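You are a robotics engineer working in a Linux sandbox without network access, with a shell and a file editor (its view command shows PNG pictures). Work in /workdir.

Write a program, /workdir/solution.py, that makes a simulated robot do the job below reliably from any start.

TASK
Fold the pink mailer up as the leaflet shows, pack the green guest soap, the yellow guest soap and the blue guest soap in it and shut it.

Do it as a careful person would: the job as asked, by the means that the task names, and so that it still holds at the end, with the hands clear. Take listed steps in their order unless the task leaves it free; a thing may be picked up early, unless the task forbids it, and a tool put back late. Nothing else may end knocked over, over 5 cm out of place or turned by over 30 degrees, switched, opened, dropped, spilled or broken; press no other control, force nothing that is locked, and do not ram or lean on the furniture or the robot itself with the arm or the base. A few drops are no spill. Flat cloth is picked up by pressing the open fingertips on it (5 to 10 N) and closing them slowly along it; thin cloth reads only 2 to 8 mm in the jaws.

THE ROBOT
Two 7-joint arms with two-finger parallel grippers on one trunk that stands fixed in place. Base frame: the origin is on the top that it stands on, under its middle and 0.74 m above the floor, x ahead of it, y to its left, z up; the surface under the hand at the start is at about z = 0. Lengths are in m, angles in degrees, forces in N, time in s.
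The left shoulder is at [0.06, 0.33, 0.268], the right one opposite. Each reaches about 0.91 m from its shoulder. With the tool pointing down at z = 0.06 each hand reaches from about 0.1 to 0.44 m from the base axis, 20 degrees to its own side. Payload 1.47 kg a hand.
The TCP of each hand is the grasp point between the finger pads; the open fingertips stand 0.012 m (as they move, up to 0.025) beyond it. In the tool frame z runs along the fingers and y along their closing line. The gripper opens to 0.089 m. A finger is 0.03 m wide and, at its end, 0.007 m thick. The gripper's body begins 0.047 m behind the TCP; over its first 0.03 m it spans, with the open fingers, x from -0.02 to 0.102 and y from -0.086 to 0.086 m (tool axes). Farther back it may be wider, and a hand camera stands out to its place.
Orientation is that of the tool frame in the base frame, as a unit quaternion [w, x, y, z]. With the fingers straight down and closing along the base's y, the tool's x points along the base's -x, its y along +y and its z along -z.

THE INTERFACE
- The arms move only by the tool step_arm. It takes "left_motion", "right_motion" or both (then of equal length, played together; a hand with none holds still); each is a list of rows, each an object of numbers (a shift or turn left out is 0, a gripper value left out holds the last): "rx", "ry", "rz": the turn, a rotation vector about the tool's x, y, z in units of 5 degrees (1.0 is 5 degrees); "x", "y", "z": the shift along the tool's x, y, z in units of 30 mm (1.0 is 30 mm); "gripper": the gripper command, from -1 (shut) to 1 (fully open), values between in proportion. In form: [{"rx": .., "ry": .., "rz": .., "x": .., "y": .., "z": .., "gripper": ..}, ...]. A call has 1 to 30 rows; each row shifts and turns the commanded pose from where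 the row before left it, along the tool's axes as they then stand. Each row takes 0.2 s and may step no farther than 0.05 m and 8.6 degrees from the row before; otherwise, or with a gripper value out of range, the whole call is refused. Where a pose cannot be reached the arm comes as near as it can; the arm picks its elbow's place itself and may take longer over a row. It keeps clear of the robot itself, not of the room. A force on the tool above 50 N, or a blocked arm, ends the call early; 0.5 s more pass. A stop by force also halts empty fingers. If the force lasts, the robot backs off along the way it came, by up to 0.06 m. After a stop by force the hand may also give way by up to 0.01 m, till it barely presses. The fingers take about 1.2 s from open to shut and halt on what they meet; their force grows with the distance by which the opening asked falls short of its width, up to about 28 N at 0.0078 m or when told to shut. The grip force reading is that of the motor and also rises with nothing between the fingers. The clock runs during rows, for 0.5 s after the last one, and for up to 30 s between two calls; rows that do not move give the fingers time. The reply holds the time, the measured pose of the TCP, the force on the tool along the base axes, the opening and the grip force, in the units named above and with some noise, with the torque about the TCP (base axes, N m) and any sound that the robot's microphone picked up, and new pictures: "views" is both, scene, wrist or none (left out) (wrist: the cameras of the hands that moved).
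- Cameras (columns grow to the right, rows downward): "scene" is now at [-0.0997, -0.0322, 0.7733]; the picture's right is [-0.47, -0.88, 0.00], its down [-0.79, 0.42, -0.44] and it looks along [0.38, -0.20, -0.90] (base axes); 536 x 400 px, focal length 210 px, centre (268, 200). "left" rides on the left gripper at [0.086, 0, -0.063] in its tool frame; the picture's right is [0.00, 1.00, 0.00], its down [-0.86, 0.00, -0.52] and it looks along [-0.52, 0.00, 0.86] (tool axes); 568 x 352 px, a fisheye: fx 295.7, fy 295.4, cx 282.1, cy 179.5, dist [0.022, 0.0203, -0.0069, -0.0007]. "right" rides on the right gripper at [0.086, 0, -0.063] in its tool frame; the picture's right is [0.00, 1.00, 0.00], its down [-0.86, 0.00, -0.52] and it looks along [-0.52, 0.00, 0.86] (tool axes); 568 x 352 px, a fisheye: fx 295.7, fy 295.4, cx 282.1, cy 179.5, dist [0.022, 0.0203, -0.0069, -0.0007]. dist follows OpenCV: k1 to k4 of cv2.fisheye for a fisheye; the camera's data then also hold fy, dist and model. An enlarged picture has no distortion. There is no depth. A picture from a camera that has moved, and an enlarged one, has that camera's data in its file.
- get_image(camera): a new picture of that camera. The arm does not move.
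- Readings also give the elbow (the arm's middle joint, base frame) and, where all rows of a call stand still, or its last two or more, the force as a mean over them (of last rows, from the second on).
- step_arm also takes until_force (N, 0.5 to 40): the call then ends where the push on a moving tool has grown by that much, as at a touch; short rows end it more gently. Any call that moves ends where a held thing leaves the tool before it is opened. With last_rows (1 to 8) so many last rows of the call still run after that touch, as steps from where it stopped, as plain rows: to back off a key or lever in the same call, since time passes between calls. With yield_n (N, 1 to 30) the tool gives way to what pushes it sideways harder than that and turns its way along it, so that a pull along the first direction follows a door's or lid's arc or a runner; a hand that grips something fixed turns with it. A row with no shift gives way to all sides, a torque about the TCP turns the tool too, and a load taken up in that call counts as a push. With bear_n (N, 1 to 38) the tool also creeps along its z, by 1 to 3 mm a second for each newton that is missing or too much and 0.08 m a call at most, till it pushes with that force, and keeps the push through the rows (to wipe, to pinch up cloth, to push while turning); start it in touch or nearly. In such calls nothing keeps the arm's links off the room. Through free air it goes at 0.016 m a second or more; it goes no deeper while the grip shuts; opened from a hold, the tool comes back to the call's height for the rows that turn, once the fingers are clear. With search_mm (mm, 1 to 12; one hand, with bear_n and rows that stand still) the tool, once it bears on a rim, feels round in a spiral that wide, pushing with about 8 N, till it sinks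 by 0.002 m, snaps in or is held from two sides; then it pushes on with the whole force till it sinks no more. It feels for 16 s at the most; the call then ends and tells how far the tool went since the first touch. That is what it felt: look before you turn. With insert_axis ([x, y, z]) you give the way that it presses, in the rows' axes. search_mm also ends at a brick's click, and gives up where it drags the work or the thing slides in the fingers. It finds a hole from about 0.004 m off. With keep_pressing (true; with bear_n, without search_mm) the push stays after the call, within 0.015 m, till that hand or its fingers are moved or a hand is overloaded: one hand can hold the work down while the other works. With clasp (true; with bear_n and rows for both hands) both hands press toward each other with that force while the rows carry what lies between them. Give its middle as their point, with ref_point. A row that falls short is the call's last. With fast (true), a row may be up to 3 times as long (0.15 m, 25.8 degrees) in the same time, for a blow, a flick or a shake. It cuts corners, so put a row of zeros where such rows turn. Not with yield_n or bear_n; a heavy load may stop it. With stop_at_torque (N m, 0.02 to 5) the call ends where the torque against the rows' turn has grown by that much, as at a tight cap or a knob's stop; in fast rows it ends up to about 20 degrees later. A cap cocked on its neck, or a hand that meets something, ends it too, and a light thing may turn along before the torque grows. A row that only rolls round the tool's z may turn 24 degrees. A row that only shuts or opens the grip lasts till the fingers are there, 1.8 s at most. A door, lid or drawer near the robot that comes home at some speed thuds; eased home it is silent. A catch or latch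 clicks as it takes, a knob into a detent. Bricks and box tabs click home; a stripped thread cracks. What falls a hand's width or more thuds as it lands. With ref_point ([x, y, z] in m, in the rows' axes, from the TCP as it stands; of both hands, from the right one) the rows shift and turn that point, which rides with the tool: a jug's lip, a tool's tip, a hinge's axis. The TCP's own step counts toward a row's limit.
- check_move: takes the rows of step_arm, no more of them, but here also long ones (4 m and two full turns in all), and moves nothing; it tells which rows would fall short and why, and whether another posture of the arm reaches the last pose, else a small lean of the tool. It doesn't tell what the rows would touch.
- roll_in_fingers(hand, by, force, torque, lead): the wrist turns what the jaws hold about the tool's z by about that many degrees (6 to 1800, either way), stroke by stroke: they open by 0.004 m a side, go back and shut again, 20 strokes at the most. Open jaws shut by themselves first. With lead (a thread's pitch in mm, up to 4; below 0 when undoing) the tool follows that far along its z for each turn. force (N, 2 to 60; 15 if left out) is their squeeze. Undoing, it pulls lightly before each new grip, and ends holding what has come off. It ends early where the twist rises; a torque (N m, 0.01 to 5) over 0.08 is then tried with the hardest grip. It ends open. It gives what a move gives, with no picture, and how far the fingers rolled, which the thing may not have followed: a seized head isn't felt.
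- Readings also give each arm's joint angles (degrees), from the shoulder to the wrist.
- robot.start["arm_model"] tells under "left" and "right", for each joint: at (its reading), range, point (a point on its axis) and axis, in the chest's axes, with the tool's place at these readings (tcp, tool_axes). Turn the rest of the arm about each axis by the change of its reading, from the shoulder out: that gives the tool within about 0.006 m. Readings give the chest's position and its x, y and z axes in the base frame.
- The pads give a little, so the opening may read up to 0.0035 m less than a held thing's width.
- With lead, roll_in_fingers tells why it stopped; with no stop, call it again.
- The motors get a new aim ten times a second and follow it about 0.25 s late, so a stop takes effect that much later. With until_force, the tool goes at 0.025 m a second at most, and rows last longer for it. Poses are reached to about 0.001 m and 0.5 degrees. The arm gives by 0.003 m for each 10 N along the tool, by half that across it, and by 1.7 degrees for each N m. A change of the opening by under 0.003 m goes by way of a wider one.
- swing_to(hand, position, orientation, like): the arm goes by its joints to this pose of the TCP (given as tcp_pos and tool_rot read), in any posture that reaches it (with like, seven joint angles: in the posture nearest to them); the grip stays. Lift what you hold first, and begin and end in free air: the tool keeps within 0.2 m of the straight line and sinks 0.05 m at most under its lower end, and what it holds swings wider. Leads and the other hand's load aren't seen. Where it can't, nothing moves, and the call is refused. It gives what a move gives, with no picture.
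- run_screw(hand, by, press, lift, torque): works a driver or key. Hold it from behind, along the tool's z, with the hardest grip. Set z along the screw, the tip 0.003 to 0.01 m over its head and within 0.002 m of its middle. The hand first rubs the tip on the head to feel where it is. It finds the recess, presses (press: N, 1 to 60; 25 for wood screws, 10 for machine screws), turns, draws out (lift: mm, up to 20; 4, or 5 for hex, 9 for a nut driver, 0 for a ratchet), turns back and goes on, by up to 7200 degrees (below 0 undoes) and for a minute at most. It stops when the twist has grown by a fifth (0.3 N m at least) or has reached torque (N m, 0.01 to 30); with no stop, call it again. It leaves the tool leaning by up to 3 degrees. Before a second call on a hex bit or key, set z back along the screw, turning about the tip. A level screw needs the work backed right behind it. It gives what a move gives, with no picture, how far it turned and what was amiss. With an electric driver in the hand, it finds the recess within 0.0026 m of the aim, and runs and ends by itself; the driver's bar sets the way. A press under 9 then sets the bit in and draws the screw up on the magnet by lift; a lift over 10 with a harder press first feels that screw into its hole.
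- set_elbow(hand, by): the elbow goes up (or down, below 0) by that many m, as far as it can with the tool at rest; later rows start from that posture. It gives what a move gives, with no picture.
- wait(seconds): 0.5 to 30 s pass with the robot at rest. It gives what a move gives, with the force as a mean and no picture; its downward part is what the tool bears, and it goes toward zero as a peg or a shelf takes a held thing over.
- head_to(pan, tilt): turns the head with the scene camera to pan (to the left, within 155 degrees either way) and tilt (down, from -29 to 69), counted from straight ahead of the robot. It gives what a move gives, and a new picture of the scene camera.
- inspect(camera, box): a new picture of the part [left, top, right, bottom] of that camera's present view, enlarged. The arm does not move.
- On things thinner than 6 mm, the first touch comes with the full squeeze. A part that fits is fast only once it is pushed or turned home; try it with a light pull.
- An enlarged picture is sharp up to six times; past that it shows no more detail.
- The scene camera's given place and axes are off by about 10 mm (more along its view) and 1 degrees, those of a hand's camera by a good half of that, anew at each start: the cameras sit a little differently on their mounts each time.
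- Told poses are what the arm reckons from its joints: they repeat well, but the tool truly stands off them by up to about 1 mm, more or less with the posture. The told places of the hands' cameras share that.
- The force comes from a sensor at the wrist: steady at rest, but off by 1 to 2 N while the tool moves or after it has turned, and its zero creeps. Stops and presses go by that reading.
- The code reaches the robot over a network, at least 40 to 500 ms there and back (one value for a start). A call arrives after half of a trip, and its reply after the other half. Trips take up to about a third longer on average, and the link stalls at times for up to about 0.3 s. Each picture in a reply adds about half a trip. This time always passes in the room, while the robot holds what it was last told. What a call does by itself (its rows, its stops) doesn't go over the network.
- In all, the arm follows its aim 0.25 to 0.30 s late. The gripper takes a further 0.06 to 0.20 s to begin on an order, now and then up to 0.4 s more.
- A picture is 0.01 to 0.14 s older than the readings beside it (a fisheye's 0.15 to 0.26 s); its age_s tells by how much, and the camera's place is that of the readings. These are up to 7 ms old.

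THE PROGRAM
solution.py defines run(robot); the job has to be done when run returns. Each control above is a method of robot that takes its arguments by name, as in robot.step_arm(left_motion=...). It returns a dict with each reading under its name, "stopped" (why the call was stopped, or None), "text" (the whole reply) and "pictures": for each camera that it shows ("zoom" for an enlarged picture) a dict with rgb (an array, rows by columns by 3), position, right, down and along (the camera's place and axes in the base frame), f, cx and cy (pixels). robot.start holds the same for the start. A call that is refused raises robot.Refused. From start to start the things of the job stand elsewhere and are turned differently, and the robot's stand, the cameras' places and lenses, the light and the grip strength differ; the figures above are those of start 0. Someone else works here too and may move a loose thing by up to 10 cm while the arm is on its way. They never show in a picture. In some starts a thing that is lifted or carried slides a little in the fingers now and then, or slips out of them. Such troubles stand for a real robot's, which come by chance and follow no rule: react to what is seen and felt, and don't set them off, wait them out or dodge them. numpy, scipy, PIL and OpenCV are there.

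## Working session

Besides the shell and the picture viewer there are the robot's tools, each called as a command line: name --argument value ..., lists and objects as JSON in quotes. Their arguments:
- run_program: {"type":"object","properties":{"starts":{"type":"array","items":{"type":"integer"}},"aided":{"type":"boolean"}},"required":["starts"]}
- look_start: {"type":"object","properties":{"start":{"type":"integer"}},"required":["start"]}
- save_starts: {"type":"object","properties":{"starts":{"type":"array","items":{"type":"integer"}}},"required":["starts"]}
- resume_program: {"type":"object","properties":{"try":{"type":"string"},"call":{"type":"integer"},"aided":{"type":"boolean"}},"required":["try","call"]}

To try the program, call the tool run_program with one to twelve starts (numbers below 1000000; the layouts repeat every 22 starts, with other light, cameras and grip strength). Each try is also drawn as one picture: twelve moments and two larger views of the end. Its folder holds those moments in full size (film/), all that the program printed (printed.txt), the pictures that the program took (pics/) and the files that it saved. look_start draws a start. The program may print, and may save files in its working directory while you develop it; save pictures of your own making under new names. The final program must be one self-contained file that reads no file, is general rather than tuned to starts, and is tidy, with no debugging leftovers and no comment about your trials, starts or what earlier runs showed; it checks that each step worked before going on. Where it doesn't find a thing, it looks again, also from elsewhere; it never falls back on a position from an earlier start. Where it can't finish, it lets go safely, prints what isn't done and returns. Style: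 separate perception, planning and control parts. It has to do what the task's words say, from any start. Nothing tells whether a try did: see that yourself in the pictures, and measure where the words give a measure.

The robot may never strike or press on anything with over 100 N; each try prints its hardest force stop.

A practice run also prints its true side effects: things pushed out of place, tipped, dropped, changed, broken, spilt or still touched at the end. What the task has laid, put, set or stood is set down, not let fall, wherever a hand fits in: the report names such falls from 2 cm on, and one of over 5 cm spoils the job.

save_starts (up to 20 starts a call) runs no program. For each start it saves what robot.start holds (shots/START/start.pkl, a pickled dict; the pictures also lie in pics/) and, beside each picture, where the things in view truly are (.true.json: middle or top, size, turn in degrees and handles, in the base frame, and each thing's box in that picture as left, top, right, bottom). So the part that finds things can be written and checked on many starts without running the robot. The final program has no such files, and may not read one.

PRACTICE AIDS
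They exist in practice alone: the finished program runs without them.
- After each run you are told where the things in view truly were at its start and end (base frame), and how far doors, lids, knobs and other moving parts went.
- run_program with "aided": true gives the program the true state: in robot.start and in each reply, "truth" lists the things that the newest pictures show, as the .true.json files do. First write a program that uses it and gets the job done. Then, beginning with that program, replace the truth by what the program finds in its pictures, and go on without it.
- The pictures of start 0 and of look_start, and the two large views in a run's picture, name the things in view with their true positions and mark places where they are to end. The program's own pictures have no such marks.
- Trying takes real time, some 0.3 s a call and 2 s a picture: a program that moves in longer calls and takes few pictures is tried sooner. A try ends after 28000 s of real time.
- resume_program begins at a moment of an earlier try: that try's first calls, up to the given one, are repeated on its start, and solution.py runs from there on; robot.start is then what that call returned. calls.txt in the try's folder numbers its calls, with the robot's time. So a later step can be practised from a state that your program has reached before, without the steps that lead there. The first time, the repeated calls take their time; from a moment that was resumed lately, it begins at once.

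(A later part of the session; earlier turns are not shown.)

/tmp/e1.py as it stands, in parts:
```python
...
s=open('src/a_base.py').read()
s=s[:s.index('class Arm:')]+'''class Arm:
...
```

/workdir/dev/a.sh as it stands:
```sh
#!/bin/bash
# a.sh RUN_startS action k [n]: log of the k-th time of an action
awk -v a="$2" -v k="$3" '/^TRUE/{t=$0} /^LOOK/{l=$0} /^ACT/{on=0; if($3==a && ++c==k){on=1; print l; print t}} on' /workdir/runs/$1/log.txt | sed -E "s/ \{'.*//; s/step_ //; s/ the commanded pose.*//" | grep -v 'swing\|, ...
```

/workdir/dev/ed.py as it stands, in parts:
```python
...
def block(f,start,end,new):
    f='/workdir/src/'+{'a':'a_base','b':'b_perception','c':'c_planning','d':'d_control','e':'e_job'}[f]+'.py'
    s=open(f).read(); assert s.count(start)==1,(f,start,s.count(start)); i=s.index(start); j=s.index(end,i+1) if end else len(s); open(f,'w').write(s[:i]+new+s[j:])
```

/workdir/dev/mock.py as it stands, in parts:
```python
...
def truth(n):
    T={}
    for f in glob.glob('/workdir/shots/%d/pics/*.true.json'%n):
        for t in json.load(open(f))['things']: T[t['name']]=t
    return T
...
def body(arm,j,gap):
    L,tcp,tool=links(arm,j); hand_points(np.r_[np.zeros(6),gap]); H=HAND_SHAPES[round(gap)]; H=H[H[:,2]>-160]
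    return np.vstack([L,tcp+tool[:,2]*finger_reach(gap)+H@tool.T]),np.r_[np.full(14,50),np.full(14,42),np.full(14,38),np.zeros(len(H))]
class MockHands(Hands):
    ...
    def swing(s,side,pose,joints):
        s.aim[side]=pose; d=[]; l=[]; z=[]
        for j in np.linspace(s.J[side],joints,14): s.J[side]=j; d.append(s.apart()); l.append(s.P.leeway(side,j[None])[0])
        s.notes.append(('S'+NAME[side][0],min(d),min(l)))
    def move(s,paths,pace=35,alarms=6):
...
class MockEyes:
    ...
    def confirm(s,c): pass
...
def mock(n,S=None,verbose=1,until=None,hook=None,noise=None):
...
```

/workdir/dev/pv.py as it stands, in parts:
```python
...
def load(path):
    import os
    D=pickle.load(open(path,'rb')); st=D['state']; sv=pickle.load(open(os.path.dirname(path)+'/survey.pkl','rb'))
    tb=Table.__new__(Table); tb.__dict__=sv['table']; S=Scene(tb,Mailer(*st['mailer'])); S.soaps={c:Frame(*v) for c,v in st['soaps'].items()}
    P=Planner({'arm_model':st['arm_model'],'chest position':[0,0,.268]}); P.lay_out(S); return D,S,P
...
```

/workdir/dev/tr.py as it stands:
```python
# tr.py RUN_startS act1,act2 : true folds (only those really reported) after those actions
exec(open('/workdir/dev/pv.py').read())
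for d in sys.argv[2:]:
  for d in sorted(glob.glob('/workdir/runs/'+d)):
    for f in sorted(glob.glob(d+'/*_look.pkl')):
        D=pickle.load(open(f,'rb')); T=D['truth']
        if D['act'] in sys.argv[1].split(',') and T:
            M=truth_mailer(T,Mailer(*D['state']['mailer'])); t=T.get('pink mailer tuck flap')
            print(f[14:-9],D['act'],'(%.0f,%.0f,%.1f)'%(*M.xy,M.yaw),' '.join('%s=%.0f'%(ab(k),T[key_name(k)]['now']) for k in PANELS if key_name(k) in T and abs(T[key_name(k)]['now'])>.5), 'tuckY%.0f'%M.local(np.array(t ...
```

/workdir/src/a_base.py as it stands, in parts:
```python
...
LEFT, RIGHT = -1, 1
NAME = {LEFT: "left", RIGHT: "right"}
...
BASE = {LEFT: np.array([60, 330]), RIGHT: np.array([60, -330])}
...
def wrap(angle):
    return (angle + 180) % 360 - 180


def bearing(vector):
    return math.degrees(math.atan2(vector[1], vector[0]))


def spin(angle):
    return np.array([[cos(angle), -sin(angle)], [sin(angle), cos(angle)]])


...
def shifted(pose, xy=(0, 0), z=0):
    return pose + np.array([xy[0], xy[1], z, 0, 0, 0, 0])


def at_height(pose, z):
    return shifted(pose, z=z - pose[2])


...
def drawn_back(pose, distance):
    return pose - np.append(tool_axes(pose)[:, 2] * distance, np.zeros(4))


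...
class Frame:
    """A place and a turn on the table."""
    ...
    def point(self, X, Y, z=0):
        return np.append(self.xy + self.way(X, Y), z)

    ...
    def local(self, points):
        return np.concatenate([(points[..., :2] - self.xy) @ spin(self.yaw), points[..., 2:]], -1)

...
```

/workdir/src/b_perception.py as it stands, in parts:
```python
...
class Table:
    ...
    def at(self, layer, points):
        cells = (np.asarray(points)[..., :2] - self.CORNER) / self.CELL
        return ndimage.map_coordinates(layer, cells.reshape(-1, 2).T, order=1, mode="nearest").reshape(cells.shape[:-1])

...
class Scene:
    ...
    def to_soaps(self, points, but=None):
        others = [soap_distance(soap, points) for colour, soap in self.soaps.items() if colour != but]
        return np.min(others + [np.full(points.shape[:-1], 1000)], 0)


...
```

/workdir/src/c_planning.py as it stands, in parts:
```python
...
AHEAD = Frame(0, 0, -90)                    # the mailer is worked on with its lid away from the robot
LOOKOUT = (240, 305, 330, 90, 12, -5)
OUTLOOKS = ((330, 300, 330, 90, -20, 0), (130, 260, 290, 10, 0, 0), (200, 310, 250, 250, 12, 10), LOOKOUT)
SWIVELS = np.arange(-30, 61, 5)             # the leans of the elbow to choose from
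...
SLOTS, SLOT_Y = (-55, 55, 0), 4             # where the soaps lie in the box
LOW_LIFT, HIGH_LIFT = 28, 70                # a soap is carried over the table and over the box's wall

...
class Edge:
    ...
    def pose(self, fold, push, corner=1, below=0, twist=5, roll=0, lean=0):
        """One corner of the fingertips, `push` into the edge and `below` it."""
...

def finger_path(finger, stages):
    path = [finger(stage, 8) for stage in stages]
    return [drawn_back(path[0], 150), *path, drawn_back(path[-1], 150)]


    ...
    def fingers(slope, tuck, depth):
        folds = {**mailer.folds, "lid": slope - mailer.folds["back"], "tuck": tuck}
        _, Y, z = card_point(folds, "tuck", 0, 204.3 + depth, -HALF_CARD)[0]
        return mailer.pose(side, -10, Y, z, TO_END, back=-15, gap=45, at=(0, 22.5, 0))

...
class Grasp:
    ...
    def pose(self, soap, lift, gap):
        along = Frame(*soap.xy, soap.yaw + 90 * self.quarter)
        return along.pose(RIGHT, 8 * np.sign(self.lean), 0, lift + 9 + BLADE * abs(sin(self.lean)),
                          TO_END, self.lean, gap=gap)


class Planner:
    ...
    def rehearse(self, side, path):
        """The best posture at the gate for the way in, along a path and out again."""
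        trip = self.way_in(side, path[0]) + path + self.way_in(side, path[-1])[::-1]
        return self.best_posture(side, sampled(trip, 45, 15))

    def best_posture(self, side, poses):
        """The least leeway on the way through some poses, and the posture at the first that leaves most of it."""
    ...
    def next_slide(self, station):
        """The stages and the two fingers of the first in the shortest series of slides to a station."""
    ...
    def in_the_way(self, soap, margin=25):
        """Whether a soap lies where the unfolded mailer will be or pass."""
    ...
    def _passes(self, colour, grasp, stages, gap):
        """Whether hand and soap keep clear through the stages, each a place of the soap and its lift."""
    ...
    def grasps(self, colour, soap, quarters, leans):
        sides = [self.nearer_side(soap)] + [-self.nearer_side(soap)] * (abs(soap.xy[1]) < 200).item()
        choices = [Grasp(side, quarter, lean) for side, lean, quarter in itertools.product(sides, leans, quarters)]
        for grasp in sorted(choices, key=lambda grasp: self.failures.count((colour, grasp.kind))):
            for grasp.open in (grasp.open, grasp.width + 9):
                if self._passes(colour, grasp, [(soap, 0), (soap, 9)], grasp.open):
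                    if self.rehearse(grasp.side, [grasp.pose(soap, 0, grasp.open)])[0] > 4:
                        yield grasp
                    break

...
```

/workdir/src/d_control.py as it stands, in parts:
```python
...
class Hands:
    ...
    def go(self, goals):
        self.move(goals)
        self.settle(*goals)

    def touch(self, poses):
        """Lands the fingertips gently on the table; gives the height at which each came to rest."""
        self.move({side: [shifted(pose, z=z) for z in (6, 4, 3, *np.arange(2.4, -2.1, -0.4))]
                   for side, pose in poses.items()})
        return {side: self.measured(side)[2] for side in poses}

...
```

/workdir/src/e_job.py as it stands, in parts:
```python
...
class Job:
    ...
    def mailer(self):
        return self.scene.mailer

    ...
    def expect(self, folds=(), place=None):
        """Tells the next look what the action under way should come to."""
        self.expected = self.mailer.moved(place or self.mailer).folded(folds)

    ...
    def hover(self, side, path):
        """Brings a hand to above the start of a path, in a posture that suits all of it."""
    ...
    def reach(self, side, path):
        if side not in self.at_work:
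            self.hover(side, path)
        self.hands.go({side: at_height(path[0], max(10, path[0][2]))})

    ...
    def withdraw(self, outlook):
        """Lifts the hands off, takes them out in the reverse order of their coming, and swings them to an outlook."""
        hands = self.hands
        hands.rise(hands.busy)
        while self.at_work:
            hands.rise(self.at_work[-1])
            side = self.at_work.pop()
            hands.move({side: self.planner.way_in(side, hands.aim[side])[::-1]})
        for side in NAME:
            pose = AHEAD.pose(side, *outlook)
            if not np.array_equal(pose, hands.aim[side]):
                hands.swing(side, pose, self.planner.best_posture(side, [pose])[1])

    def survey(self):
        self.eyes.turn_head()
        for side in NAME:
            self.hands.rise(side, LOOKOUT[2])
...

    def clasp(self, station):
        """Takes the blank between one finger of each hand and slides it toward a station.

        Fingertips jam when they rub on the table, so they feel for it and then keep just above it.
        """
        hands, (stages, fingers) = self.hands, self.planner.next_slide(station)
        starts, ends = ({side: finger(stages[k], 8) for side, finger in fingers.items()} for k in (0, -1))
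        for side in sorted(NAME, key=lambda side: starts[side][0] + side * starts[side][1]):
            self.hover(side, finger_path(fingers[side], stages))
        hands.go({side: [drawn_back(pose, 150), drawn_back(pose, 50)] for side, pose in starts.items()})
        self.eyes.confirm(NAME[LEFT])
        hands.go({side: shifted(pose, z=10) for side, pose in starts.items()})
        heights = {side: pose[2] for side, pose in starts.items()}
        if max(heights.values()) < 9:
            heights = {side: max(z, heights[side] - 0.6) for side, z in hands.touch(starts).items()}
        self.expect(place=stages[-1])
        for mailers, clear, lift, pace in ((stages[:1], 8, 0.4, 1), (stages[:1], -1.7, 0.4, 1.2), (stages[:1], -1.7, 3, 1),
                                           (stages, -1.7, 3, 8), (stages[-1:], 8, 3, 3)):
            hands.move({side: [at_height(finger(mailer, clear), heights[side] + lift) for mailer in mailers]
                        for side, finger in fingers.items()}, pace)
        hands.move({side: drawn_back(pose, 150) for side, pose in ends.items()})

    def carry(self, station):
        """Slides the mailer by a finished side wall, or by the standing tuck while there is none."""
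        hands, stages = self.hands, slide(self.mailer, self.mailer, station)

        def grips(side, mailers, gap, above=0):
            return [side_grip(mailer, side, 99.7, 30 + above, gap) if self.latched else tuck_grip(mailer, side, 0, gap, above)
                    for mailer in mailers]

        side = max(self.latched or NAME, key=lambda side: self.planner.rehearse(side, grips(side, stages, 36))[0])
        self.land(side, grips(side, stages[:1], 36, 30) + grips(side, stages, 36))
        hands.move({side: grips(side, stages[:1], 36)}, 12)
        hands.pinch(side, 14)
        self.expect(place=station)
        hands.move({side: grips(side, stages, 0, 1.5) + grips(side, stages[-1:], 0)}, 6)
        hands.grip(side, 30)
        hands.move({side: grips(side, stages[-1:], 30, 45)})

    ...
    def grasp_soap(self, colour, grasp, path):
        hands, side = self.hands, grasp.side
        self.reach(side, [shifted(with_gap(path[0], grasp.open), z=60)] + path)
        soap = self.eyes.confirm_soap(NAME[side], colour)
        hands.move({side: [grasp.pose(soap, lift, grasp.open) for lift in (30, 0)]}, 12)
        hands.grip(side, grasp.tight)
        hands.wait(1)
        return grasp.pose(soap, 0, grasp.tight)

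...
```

```bash
cd /workdir && cat /tmp/a1 | tail -12
```

```text
0  -13 l ap22/426 z0  | r ap79/313 z0  0s
1   -6 l ap35/456 z0  | r ap74/339 z0  0s
2    6 l ap43/491 z0  | r ap68/290 z0  0s
3   38 l ap87/144 z6 OUT 69mm min36/238 | r ap28/390 z0  13s
3   30 l ap1/246! z3  | r ap97/410 z0  0s
3   60 l ap64/378 z8  | r ap45/127! z8 OUT 224mm min1/208 0s
3   50 l ap85/573 z0  | r ap16/192! z6 OUT 192mm min15/198 0s
4   -3 l ap71/277 z0  | r ap38/482 z0  0s
5  -21 l ap49/398 z0  | r ap53/99 z8 OUT 157mm min21/235 7s
5  -30 l ap97/410 z0  | r ap1/246! z3  1s
5  -60 l ap45/127! z8 OUT 224mm min1/208 | r ap64/378 z8  0s
5  -50 l ap16/192! z6 OUT 192mm min15/198 | r ap85/573 z0  0s
```

```bash
cd /workdir && cat > /tmp/t.py <<'E'
exec(open('/workdir/dev/mock.py').read())
import collections
f=sorted(glob.glob('runs/096_start3/*_look.pkl'))[-1]
D,S,P=load(f); print(S.table.low,S.table.high,{k:v.xy for k,v in P.stations.items()})
colour='green'; table=S.table
for grasp in itertools.islice(P.grasps(colour,S.soaps[colour],(0,2,1,3),(0,15,-15,22,-22,30,-30,-42)),0,12,3):
    base=BASE[grasp.side]; C=collections.Counter(); good=[]
    for radius in (150,180,210,250,290):
      for heading in range(-140,101,5):
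        for twist in range(-180,180,45):
            spot=Frame(*(base+spin(heading)[:,0]*radius),heading+twist)
            T=[('inset',lambda:table.at(table.inset,spot.xy)>25),('thing',lambda:table.at(table.to_thing,spot.xy)>65),('soap',lambda:S.to_soaps(spot.point(0,0),colour)>44),('way',lambda:not P.in_the_way(spot,30)),('wrist',lambda:np.linalg.norm(drawn_back(grasp.pose(spot,0,0),250)[:2]-base)>235),('pass',lambda:P._passes(colour,grasp,[(spot,0)],grasp.width+12)),('reh',lambda:P.rehearse(grasp.side,[grasp.pose(spot,0,grasp.open)])[0]>4),('pack',lambda:any(P.grasps(colour,spot,(0 if abs(twist)<=90 else 2,),(15,))))]
            r=next((n for n,t in T if not t()),'ok'); C[r]+=1
            if r=='ok': good.append((radius,heading,twist,round(float(table.at(table.inset,spot.xy))),round(float(S.to_soaps(spot.point(0,0),colour)))))
    print(grasp.kind,dict(C),good[:20])
E
python3 /tmp/t.py
```

```text
[-376. -456.] [280. 856.] {'flat': array([105.,  10.]), 'lid': array([210., 100.]), 'front': array([240.,  15.]), 1: array([255.,  90.]), -1: array([255., -55.]), 'shut': array([255., 130.])}
(1, 2, 15) {'wrist': 24, 'inset': 1176, 'soap': 160, 'way': 600} []
(1, 3, 22) {'wrist': 21, 'reh': 2, 'inset': 1176, 'pass': 1, 'soap': 160, 'way': 600} []
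(1, 2, 30) {'reh': 7, 'wrist': 15, 'inset': 1176, 'pack': 2, 'soap': 160, 'way': 600} []
(1, 1, -30) {'wrist': 15, 'reh': 7, 'inset': 1176, 'pack': 1, 'pass': 1, 'soap': 160, 'way': 600} []
```

```bash
cd /workdir && cat > dev/lf.py <<'E'
import pickle,glob,sys,numpy as np
for d in sorted(glob.glob('/workdir/runs/'+sys.argv[1]+'*')):
    last={}
    for f in sorted(glob.glob(d+'/0*.pkl')+glob.glob(d+'/1*.pkl')):
        try: D=pickle.load(open(f,'rb'))
        except Exception as e: print(f,e); break
        for n,t in D['truth'].items():
            if 'mailer' in n and 'leaflet' not in n or n.split()[0] in('green','yellow','blue') or 'centre' not in t: continue
            c=np.array(t['centre'])*1000
            if n in last and np.linalg.norm(c-last[n])>1.5: print(f[14:],D['act'],n,last[n].round(),c.round(),np.round(D['state']['mailer'][:3]))
            if n not in last or np.linalg.norm(c-last[n])>1.5: last[n]=c
E
python3 dev/lf.py 096; dev/a.sh 096_start5 fold_back 1 14 | cut -c1-170;  dev/a.sh 096_start8 fold_back 1 14 | cut -c1-130 | tail -6
```

```text
096_start8/0323_look.pkl stand_lid mailer leaflet [491. -82. 133.] [498. -83. 133.] [216.  97. 271.]
096_start9/0736_look.pkl fold_ears mailer leaflet [456.  52. 133.] [460.  57. 133.] [239.  90. -90.]
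LOOK #320 (256,-90,-90.0) F=90 B=69 L=7 lFE=-13 rFE=-13 1.6s
TRUE      (255,-90,-90.1) F=87 B=68 L=7 lFE=-13 rFE=-13
ACT #320 fold_back [1]
  #323 t703 l[-199.7,9.5,56.4] F[0,0,0] g0.0 r[149.9,49.3,330.2] F[0,0,-1] g0.0 
  #325 t704 l[-199.6,9.8,12.1] F[0,0,0] g0.0 r[150.0,49.3,330.2] F[0,0,-1] g0.0 
  #326 t708 l[-199.3,10.5,2.6] F[-5,-5,18] g0.0 r[150.0,49.3,330.2] F[0,0,-1] g0.0 
  #327 t709 l[-199.2,10.5,2.6] F[1,-2,16] g0.0 r[150.0,49.3,330.2] F[0,0,-1] g0.0 
  #328 t710 l[-199.3,10.6,2.5] F[-4,-2,27] g0.0 r[150.0,49.3,330.3] F[0,0,-1] g0.0 
  #330 t716 l[-199.2,10.6,2.5] F[-3,-2,27] g0.0 r[-30.6,143.0,249.9] F[0,0,0] g0.0 
  #331 t717 l[-199.2,10.6,2.5] F[-3,-2,27] g0.0 r[-29.8,143.2,174.7] F[0,0,-1] g0.0 
  #332 t723 l[-199.2,10.6,3.0] F[-1,-1,3] g0.0 r[-30.5,34.3,43.6] F[1,-1,4] g0.0 stopped in row 28 (right hand): the force on the tool passed its limit at 50 N (the readi
TROUBLE stopped in row 28 (right hand): the force on the tool passed its limit at 50 N (the readings are from after the stop);
  #333 t726 l[-198.9,10.7,3.0] F[0,0,2] g0.0 r[-30.2,33.8,249.1] F[0,0,0] g0.0 
  #334 t729 l[-198.9,10.7,3.0] F[0,0,2] g0.0 r[190.8,80.6,250.0] F[0,0,-1] g0.0 
  #425 t816 l[29.5,148.5,250.2] F[0,-1,0] g0.0 r[199.9,11.0,2.3] F[1,-1,23] g0.0 
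  #426 t817 l[29.3,148.1,172.4] F[0,-1,1] g0.0 r[199.9,11.0,2.3] F[1,-2,24] g0.0 
  #427 t824 l[29.9,34.6,35.2] F[-1,3,7] g0.0 r[199.6,11.1,2.3] F[1,-1,22] g0.0 
  #428 t825 l[30.2,32.1,31.8] F[-5,5,17] g0.0 r[199.6,11.1,2.3] F[1,-1,23] g0.0 
  #429 wait t855 l[30.7,29.1,28.2] F[-1,3,9] g0.0 r[199.7,11.2,2.3] F[1,-1,22] g0.0 
  #430 t862 l[29.3,124.6,177.1] F[0,-1,0] g0.0 r[199.6,11.2,2.3] F[-1,-2,23] g0.0 
```

```bash
cd /workdir && python3 - <<'E'
import json,glob
for n in (8,9):
  for f in glob.glob('shots/%d/pics/*.true.json'%n):
    for t in json.load(open(f))['things']:
        if 'leaflet' in t['name']: print(t)
E
dev/a.sh 096_start9 fold_ears 1 30 | cut -c1-130; dev/a.sh 096_start8 stand_lid 1 12 | cut -c1-130
```

```text
{'name': 'mailer leaflet', 'centre': [0.491, -0.082, 0.133], 'size': [0.42, 0.193, 0.265], 'yaw': -93.0, 'tilt': 0, 'foot_top_z': [0.0, 0.265], 'box': [233, 58, 364, 148]}
{'name': 'mailer leaflet', 'centre': [0.491, -0.082, 0.133], 'size': [0.42, 0.193, 0.265], 'yaw': -93.0, 'tilt': 0, 'foot_top_z': [0.0, 0.265], 'box': [-62, 35, 367, 386]}
{'name': 'mailer leaflet', 'centre': [0.491, -0.082, 0.133], 'size': [0.42, 0.193, 0.265], 'yaw': -93.0, 'tilt': 0, 'foot_top_z': [0.0, 0.265], 'box': [-66, 99, 94, 318]}
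{'name': 'mailer leaflet', 'centre': [0.456, 0.052, 0.133], 'size': [0.42, 0.193, 0.265], 'yaw': -100.0, 'tilt': 0, 'foot_top_z': [0.0, 0.265], 'box': [297, 86, 475, 246]}
{'name': 'mailer leaflet', 'centre': [0.456, 0.052, 0.133], 'size': [0.42, 0.193, 0.265], 'yaw': -100.0, 'tilt': 0, 'foot_top_z': [0.0, 0.265], 'box': [3, 16, 554, 285]}
{'name': 'mailer leaflet', 'centre': [0.456, 0.052, 0.133], 'size': [0.42, 0.193, 0.265], 'yaw': -100.0, 'tilt': 0, 'foot_top_z': [0.0, 0.265], 'box': [-66, 231, 119, 447]}
LOOK #704 (240,89,-90.1) F=90 B=89 L=4 lFE=-12 lBE=-13 rFE=-13 rBE=-9 2.2s
TRUE      (240,89,-90.1) F=90 B=88 L=7 lFE=-13 lBE=-12 rFE=-13 rBE=-9
ACT #704 fold_ears [1]
  #708 t1462 l[-76.0,-24.5,56.8] F[0,-1,0] g88.8 r[329.2,65.5,329.6] F[0,0,2] g0.0 
  #710 t1464 l[-75.9,-24.1,12.1] F[0,-1,0] g88.8 r[329.2,65.5,329.6] F[0,0,1] g0.0 
  #711 t1467 l[-75.1,-23.6,2.5] F[-3,-5,17] g89.3 r[329.3,65.4,329.6] F[0,0,1] g0.0 
  #712 t1468 l[-75.2,-23.6,2.6] F[-1,-1,15] g89.3 r[329.3,65.4,329.6] F[0,0,1] g0.0 
  #713 t1469 l[-75.5,-23.6,2.4] F[-1,-4,21] g89.3 r[329.3,65.4,329.6] F[0,0,1] g0.0 
  #715 t1474 l[-75.5,-23.5,2.4] F[-1,-3,20] g89.3 r[168.6,85.7,249.7] F[1,0,1] g0.0 
  #716 t1475 l[-75.5,-23.5,2.4] F[0,-4,20] g89.3 r[168.6,86.1,60.5] F[1,0,0] g0.0 
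  #717 t1482 l[-75.5,-23.4,2.4] F[-1,-3,20] g89.3 r[172.4,-3.3,29.9] F[0,0,0] g0.0 
  #718 t1488 l[-75.5,-23.3,2.3] F[-1,-3,20] g89.6 r[73.4,25.1,18.1] F[1,-1,0] g0.0 
  #719 t1490 l[-75.5,-23.3,2.3] F[-1,-3,20] g89.6 r[66.4,32.5,18.0] F[1,-1,0] g0.0 
  #720 wait t1495 l[-75.5,-23.2,2.3] F[-1,-3,20] g89.6 r[66.8,32.5,17.9] F[0,-1,0] g0.0 
  #721 t1498 l[-75.2,-23.2,2.3] F[-1,-1,20] g89.6 r[125.2,-14.9,90.1] F[0,0,0] g0.0 
  #722 t1505 l[-75.3,-23.1,2.3] F[-1,-1,20] g89.6 r[89.0,-14.1,11.3] F[1,0,0] g0.0 
  #723 t1507 l[-75.3,-23.1,2.3] F[-1,-1,19] g89.6 r[67.1,-30.1,10.8] F[1,0,0] g0.0 
  #724 wait t1512 l[-75.3,-23.1,2.3] F[-1,-1,20] g89.6 r[67.1,-29.8,11.0] F[1,0,0] g0.0 
  #725 t1515 l[-75.3,-23.0,2.3] F[-2,-1,20] g89.6 r[115.7,-35.5,90.4] F[1,0,0] g0.0 
  #726 t1518 l[-75.3,-23.0,2.2] F[-1,-1,20] g89.6 r[115.7,-34.9,250.4] F[0,0,0] g0.0 
  #727 t1521 l[-75.3,-23.0,2.2] F[-1,-1,19] g89.6 r[371.5,97.2,249.4] F[0,0,1] g0.0 
  #728 t1524 l[-77.5,-26.5,250.0] F[0,-1,0] g88.8 r[370.5,97.1,250.1] F[0,0,1] g0.0 
  #729 t1527 l[-192.1,95.9,250.2] F[0,-1,0] g88.8 r[370.5,97.1,250.1] F[0,0,0] g0.0 
  #730 t1528 l[-191.8,95.9,249.7] F[0,-1,0] g14.7 r[370.5,97.1,250.1] F[0,0,0] g0.0 
LOOK #736 (239,90,-89.9) F=85 B=78 L=7 lFE=-12 lBE=-12 rFE=96 rBE=92 1.8s
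TRUE      (239,89,-89.9) F=85 B=78 L=7 lFE=-13 lBE=-12 rFE=96 rBE=92
LOOK #299 (216,98,270.7) B=35 L=7 1.5s
TRUE      (215,98,-89.4) B=34 L=8
ACT #299 stand_lid [-1]
  #302 t550 l[-141.1,90.5,330.2] F[-3,1,4] g0.0 r[200.6,9.4,57.0] F[0,0,0] g0.0 
  #304 t552 l[-141.0,90.5,330.2] F[-3,0,4] g0.0 r[199.7,9.7,11.4] F[0,0,0] g0.0 
  #305 t555 l[-141.1,90.5,330.2] F[-3,0,4] g0.0 r[199.7,10.3,2.6] F[4,-3,13] g0.0 
  #306 t556 l[-141.1,90.5,330.2] F[-3,1,4] g0.0 r[199.5,10.5,2.4] F[1,0,21] g0.0 
  #307 t557 l[-141.1,90.5,330.2] F[-3,1,4] g0.0 r[199.5,10.5,2.4] F[4,-2,28] g0.0 
  #309 t562 l[30.4,233.1,250.0] F[0,-1,0] g0.0 r[199.4,10.5,2.4] F[4,-2,27] g0.0 
  #310 t564 l[30.5,233.4,101.6] F[0,-1,0] g0.0 r[199.4,10.5,2.4] F[4,-2,28] g0.0 
  #311 t570 l[29.6,-47.7,119.6] F[0,0,2] g0.0 r[199.3,10.6,2.4] F[4,-1,27] g0.0 
  #312 wait t573 l[29.6,-47.4,119.5] F[0,-1,1] g0.0 r[199.3,10.6,2.4] F[4,-2,28] g0.0 
```

```bash
cd /workdir && cp -r src keep/src_096 && python3 - <<'E'
import sys; sys.path.insert(0,'dev'); from ed import *
# clasp
sub('c','''def finger_path(finger, stages):''','''def dig_risk(side, path):
    """Above zero where a fingertip that bears on the table would rub away from its arm's base, and so dig in."""
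    path = np.array(path)[:, :2]
    steps, arms = np.diff(path, axis=0), path[1:] - BASE[side]
    return max(min(50 - abs(wrap(bearing(step) - bearing(arm))), (400 - np.linalg.norm(arm)) / 4)
               for step, arm in zip(steps, arms))


def finger_path(finger, stages):''')
block('e','    def clasp(self, station):','    def carry(self, station):','''    def clasp(self, station):
        """Takes the blank between one finger of each hand and slides it toward a station.

        Fingertips have to bear on the table to meet the thin edge. One that would dig in waits for the card to come
        to it, and on a way where one would, both lift the blank a little.
        """
        hands, (stages, fingers) = self.hands, self.planner.next_slide(station)
        starts, ends = ({side: finger(stages[k], 6) for side, finger in fingers.items()} for k in (0, -1))
        for side in sorted(NAME, key=lambda side: starts[side][0] + side * starts[side][1]):
            self.hover(side, finger_path(fingers[side], stages))
        hands.go({side: [drawn_back(pose, 150), drawn_back(pose, 50)] for side, pose in starts.items()})
        self.eyes.confirm(NAME[LEFT])
        hands.go({side: shifted(pose, z=10) for side, pose in starts.items()})
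        heights = {side: pose[2] for side, pose in starts.items()}
        if max(heights.values()) < 9:
            heights = {side: max(z, heights[side] - 0.6) for side, z in hands.touch(starts).items()}

        def follow(mailers, clear, lift, pace, aside=0):
            hands.move({side: [at_height(finger(mailer, clear + side * aside), heights[side] + lift) for mailer in mailers]
                        for side, finger in fingers.items()}, pace)

        risk, waiting = max((dig_risk(side, [starts[side], finger(stages[0], 0)]), side) for side, finger in fingers.items())
        digs = any(dig_risk(side, [finger(stage, 0) for stage in stages]) > 0 for side, finger in fingers.items())
        lift = CLASP_LIFT if digs else -1.2
        self.expect(place=stages[-1])
        follow(stages[:1], 6, -1.2, 3)
        follow(stages[:1], -1.7, -1.2, 3, 7.7 * waiting * (risk > 0))
        follow(stages[:1], -1.7, lift, 1, 7.7 * waiting * (risk > 0))
        follow(stages[1:], -1.7, lift, 8)
        follow(stages[-1:], 6, 3, 3)
        hands.move({side: drawn_back(pose, 150) for side, pose in ends.items()})

''')
sub('c','LOW_LIFT, HIGH_LIFT = 28, 70 ','CLASP_LIFT = 2.5\nLOW_LIFT, HIGH_LIFT = 28, 70 ')
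# other hand for soaps
sub('c',"(abs(soap.xy[1]) < 200)","(abs(soap.xy[1]) < 260)")
sub('c',"OUTLOOKS = (","STANDBY = (365, 330, 330, 90, 0, -5)\nOUTLOOKS = (")
sub('e','''        hands, side = self.hands, grasp.side
        self.reach(side, [shifted''','''        hands, side = self.hands, grasp.side
        if side * path[0][1] > 0:
            self.swing_to(-side, STANDBY)
        self.reach(side, [shifted''')
sub('e','''        for side in NAME:
            pose = AHEAD.pose(side, *outlook)
            if not np.array_equal(pose, hands.aim[side]):
                hands.swing(side, pose, self.planner.best_posture(side, [pose])[1])
''','''        for side in NAME:
            self.swing_to(side, outlook)

    def swing_to(self, side, outlook):
        pose = AHEAD.pose(side, *outlook)
        if not np.array_equal(pose, self.hands.aim[side]):
            self.hands.swing(side, pose, self.planner.best_posture(side, [pose])[1])
''')
E
cat > dev/t31.py <<'E'
# clearance of hands to the true leaflet, per action
exec(open('/workdir/dev/mock.py').read())
real=MockHands.apart
def apart(s):
    for q in NAME:
        p,r=body(s.P.arms[q],s.J[q],s.aim[q][6]); l=LF.local(p); out=np.abs(l[:,0])-210
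        u=np.array([134,265.])/297; a=(l[:,1:]-[-96.5,0]); t=np.clip(a@u,0,297); d=np.linalg.norm(a-t[:,None]*u,axis=1); behind=(a@[u[1],-u[0]]>0)&(t<297)
        d=np.where(out>0,np.hypot(out,np.where(behind,0,d)),np.where(behind,np.maximum(-d,out),d))-r; i=d.argmin()
        if d[i]<W[0]: W[:]=[d[i],NAME[q][0],J0[0].mailer.local(s.aim[q][:3]).round().tolist() if J0 else 0,round(p[i,2])]
    return real(s)
MockHands.apart=apart
def hook(J,name):
    J0[:]=[J]
    if W[0]<12: print(N,name,round(W[0]),W[1:],flush=True)
    W[:]=[99]
for N in map(int,sys.argv[1:]):
    t=truth(N).get('mailer leaflet')
    if not t or t['centre'][0]<0: continue
    LF=Frame(*np.array(t['centre'][:2])*1000,t['yaw']); W=[99]; J0=[]
    J=mock(N,verbose=0,hook=hook); print(N,J.end,t['centre'],t['yaw'],flush=True)
E
(python3 dev/t31.py 0 1 2 4 6 8 9 10 11 > /tmp/a1 2>&1 &) ; python3 dev/t31.py 12 13 15 16 17 18 20 21 > /tmp/a2; sleep 30; cat /tmp/a1 /tmp/a2
```

```text
0 stand_lid -14 ['r', [-30.0, 230.0, 107.0], 107]
0 fold_ears 10 ['r', [137.0, 80.0, 22.0], 74]
0 done [0.506, -0.253, 0.133] -82.0
1 done [0.519, -0.049, 0.133] -94.0
2 done [0.496, -0.241, 0.133] -100.0
4 stand_lid 7 ['l', [30.0, 230.0, 107.0], 107]
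4 pack_next 12 ['l', [-444.0, -0.0, 41.0], 96]
4 done [0.484, 0.214, 0.133] -82.0
6 survey 0 ['r', 0, 222]
6 raise_lid 0 ['r', [30.0, 258.0, 18.0], 99]
6 stand_lid -8 ['l', [30.0, 230.0, 107.0], 107]
6 fold_ears -7 ['l', [-137.0, 80.0, 22.0], 74]
6 done [0.476, 0.197, 0.133] -96.0
8 raise_lid 7 ['r', [30.0, 258.0, 18.0], 99]
8 stand_lid -3 ['l', [30.0, 230.0, 107.0], 107]
8 done [0.491, -0.082, 0.133] -93.0
9 park_one 4 ['r', [360.0, 253.0, 65.0], 150]
9 raise_lid 4 ['r', [30.0, 258.0, 18.0], 99]
9 stand_lid 2 ['l', [30.0, 230.0, 107.0], 107]
9 fold_ears -11 ['r', [137.0, 80.0, 22.0], 74]
9 fold_ears -3 ['l', [-137.0, 80.0, 22.0], 74]
9 pack_next 9 ['r', [316.0, 32.0, 41.0], 132]
9 done [0.456, 0.052, 0.133] -100.0
10 raise_lid 9 ['l', [-0.0, 270.0, 0.0], 0]
10 stand_lid -10 ['r', [-30.0, 230.0, 107.0], 107]
10 fold_ears 12 ['r', [137.0, 80.0, 22.0], 74]
10 pack_next 12 ['r', [439.0, 43.0, 41.0], 96]
10 done [0.491, -0.228, 0.133] -89.0
11 stand_lid 0 ['r', [-30.0, 230.0, 107.0], 107]
11 done [0.501, -0.133, 0.133] -91.0
12 stand_lid 6 ['l', [30.0, 230.0, 107.0], 107]
12 pack_next 10 ['l', [-526.0, 96.0, 41.0], 96]
12 done [0.511, 0.195, 0.133] -91.0
13 clasp 5 ['r', [100.0, 235.0, 1.0], 4]
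13 done [0.512, -0.21, 0.133] -94.0
15 done [0.482, -0.213, 0.133] -104.0
16 stand_lid 1 ['r', [-30.0, 230.0, 107.0], 107]
16 done [0.503, -0.093, 0.133] -92.0
17 park_one 12 ['l', [-218.0, 139.0, 9.0], 89]
17 done [0.503, 0.03, 0.133] -81.0
18 raise_lid -2 ['r', [30.0, 258.0, 18.0], 99]
18 stand_lid -7 ['l', [30.0, 230.0, 107.0], 107]
18 fold_ears 9 ['l', [-137.0, 80.0, 22.0], 74]
18 done [0.493, 0.171, 0.133] -97.0
20 raise_lid 6 ['r', [30.0, 258.0, 18.0], 99]
20 stand_lid -8 ['l', [30.0, 230.0, 107.0], 107]
20 pack_next 7 ['r', [292.0, 97.0, 41.0], 132]
20 done [0.494, 0.103, 0.133] -91.0
21 stand_lid 9 ['l', [30.0, 230.0, 107.0], 107]
21 fold_ears 11 ['l', [-137.0, 80.0, 22.0], 93]
21 done [0.468, 0.23, 0.133] -79.0
```

```bash
cd /workdir && python3 dev/lf.py 088 2>&1 | head; python3 dev/lf.py 087 | head -5; python3 dev/tr.py stand_lid,fold_back '09[3-6]*' | cut -c1-90; grep -h -A9 '^ACT.*fold_back' runs/096_start{2,4,9,12,19}/log.txt >/dev/null; for s in 2 4 9 12 19; do dev/a.sh 096_start$s fold_back 1 14 | sed -n '1,2p;11,13p' | cut -c1-110; done
```

```text
088_start9/0155_look.pkl stand_lid mailer leaflet [456.  52. 133.] [459.  51. 133.] [166.  97. 271.]
096_start12/0176 stand_lid (215,98,-90.3) B=68 L=8 T=2 lW=1 rW=1 tuckY100
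096_start12/0291 fold_back (274,89,-90.4) B=88 L=8 lFE=-12 lBE=-12 lW=1 rW=1 tuckY41
096_start19/0229 stand_lid (216,-99,-89.7) B=68 L=8 T=1 tuckY100
096_start19/0350 fold_back (273,-88,-89.9) F=86 B=88 L=8 rFE=-11 rBE=-12 tuckY41
096_start2/0180 stand_lid (216,-97,-90.1) B=68 L=7 T=1 tuckY101
096_start2/0300 fold_back (274,-89,-89.7) L=8 rFE=-12 rBE=-11 tuckY43
096_start4/0152 stand_lid (207,98,-89.9) B=68 L=8 T=2 tuckY101
096_start4/0271 fold_back (275,89,-90.8) B=88 L=8 lFE=-13 lBE=-13 tuckY41
096_start5/0228 stand_lid (210,-99,-89.6) B=68 L=8 T=2 tuckY100
096_start5/0342 fold_back (242,-91,-93.7) F=87 B=72 L=8 rFE=-13 tuckY90
096_start5/0386 fold_back (256,-89,-89.5) F=87 B=88 L=8 T=1 rFE=-13 rBE=-13 tuckY38
096_start8/0323 stand_lid (215,97,-89.4) B=68 L=8 T=2 lBE=1 lW=1 tuckY100
096_start8/0440 fold_back (273,88,-90.4) B=88 L=8 lFE=-12 lBE=-13 lW=1 tuckY39
096_start9/0579 stand_lid (168,97,-89.5) B=69 L=7 T=2 lBE=1 lW=1 tuckY100
096_start9/0704 fold_back (240,89,-90.1) B=88 L=7 lFE=-13 lBE=-12 lW=1 tuckY43
LOOK #273 (275,-91,-89.7) F=89 B=69 L=5 lFE=-12 rFE=-12 2.2s
TRUE      (275,-91,-89.7) F=89 B=69 L=6 lFE=-12 rFE=-12
  #285 t574 l[-198.4,10.8,2.4] F[-4,-5,28] g0.0 r[-30.8,145.4,250.2] F[0,0,0] g0.0 
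  #286 t575 l[-198.4,10.8,2.4] F[-4,-5,28] g0.0 r[-30.1,145.5,173.7] F[0,0,0] g0.0 
  #287 t581 l[-198.3,11.0,2.4] F[-4,-5,28] g0.0 r[-30.6,33.9,34.9] F[1,3,6] g0.0 
LOOK #246 (275,90,-90.1) F=90 B=69 L=6 lFE=-13 rFE=-13 1.5s
TRUE      (274,90,-90.1) F=90 B=67 L=7 lFE=-13 rFE=-13
  #258 t614 l[30.3,34.1,35.0] F[-3,3,7] g0.0 r[198.7,11.5,2.4] F[4,-3,28] g0.0 
  #259 t615 l[30.8,31.9,32.0] F[-5,5,18] g0.0 r[198.7,11.5,2.4] F[4,-3,27] g0.0 
  #260 wait t646 l[30.8,29.1,28.4] F[-2,3,9] g0.0 r[198.6,11.6,2.4] F[4,-2,27] g0.0 
LOOK #675 (241,90,-90.1) F=90 B=68 L=5 lFE=-12 rFE=-13 1.6s
TRUE      (241,90,-90.2) F=90 B=67 L=6 lFE=-13 rFE=-13
  #687 t1385 l[29.0,147.9,249.9] F[0,0,0] g0.0 r[199.5,10.2,2.3] F[4,-3,27] g0.0 
  #688 t1387 l[29.0,147.7,172.5] F[0,-1,0] g0.0 r[199.5,10.2,2.3] F[4,-4,27] g0.0 
  #689 t1388 l[31.2,147.7,173.9] F[0,-1,0] g0.0 r[199.5,10.2,2.3] F[4,-4,27] g0.0 
LOOK #266 (274,90,-90.2) F=90 B=68 L=5 lFE=-12 rFE=-12 2.3s
TRUE      (274,91,-90.3) F=90 B=66 L=7 lFE=-12 rFE=-12
  #278 t609 l[30.1,34.0,35.4] F[-1,3,8] g0.0 r[198.9,11.1,2.3] F[0,0,20] g0.0 
  #279 t610 l[30.2,32.1,32.2] F[-5,6,16] g0.0 r[198.9,11.1,2.3] F[1,0,20] g0.0 
  #280 wait t640 l[30.2,28.9,28.6] F[-2,4,9] g0.0 r[198.9,11.0,2.3] F[1,0,21] g0.0 
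LOOK #323 (273,-90,-89.9) F=89 B=68 L=8 lFE=-11 rFE=-11 1.6s
TRUE      (275,-89,-89.9) F=86 B=68 L=7 lFE=-11 rFE=-11
  #335 t728 l[-200.0,10.0,2.5] F[-2,-2,23] g0.0 r[-29.2,143.7,250.2] F[0,0,0] g0.0 
  #336 t730 l[-199.9,10.0,2.5] F[-2,-2,24] g0.0 r[-30.0,143.6,174.9] F[0,-1,0] g0.0 
  #337 t737 l[-199.9,10.1,2.5] F[-2,-2,23] g0.0 r[-30.4,34.0,34.8] F[2,3,6] g0.0 
```

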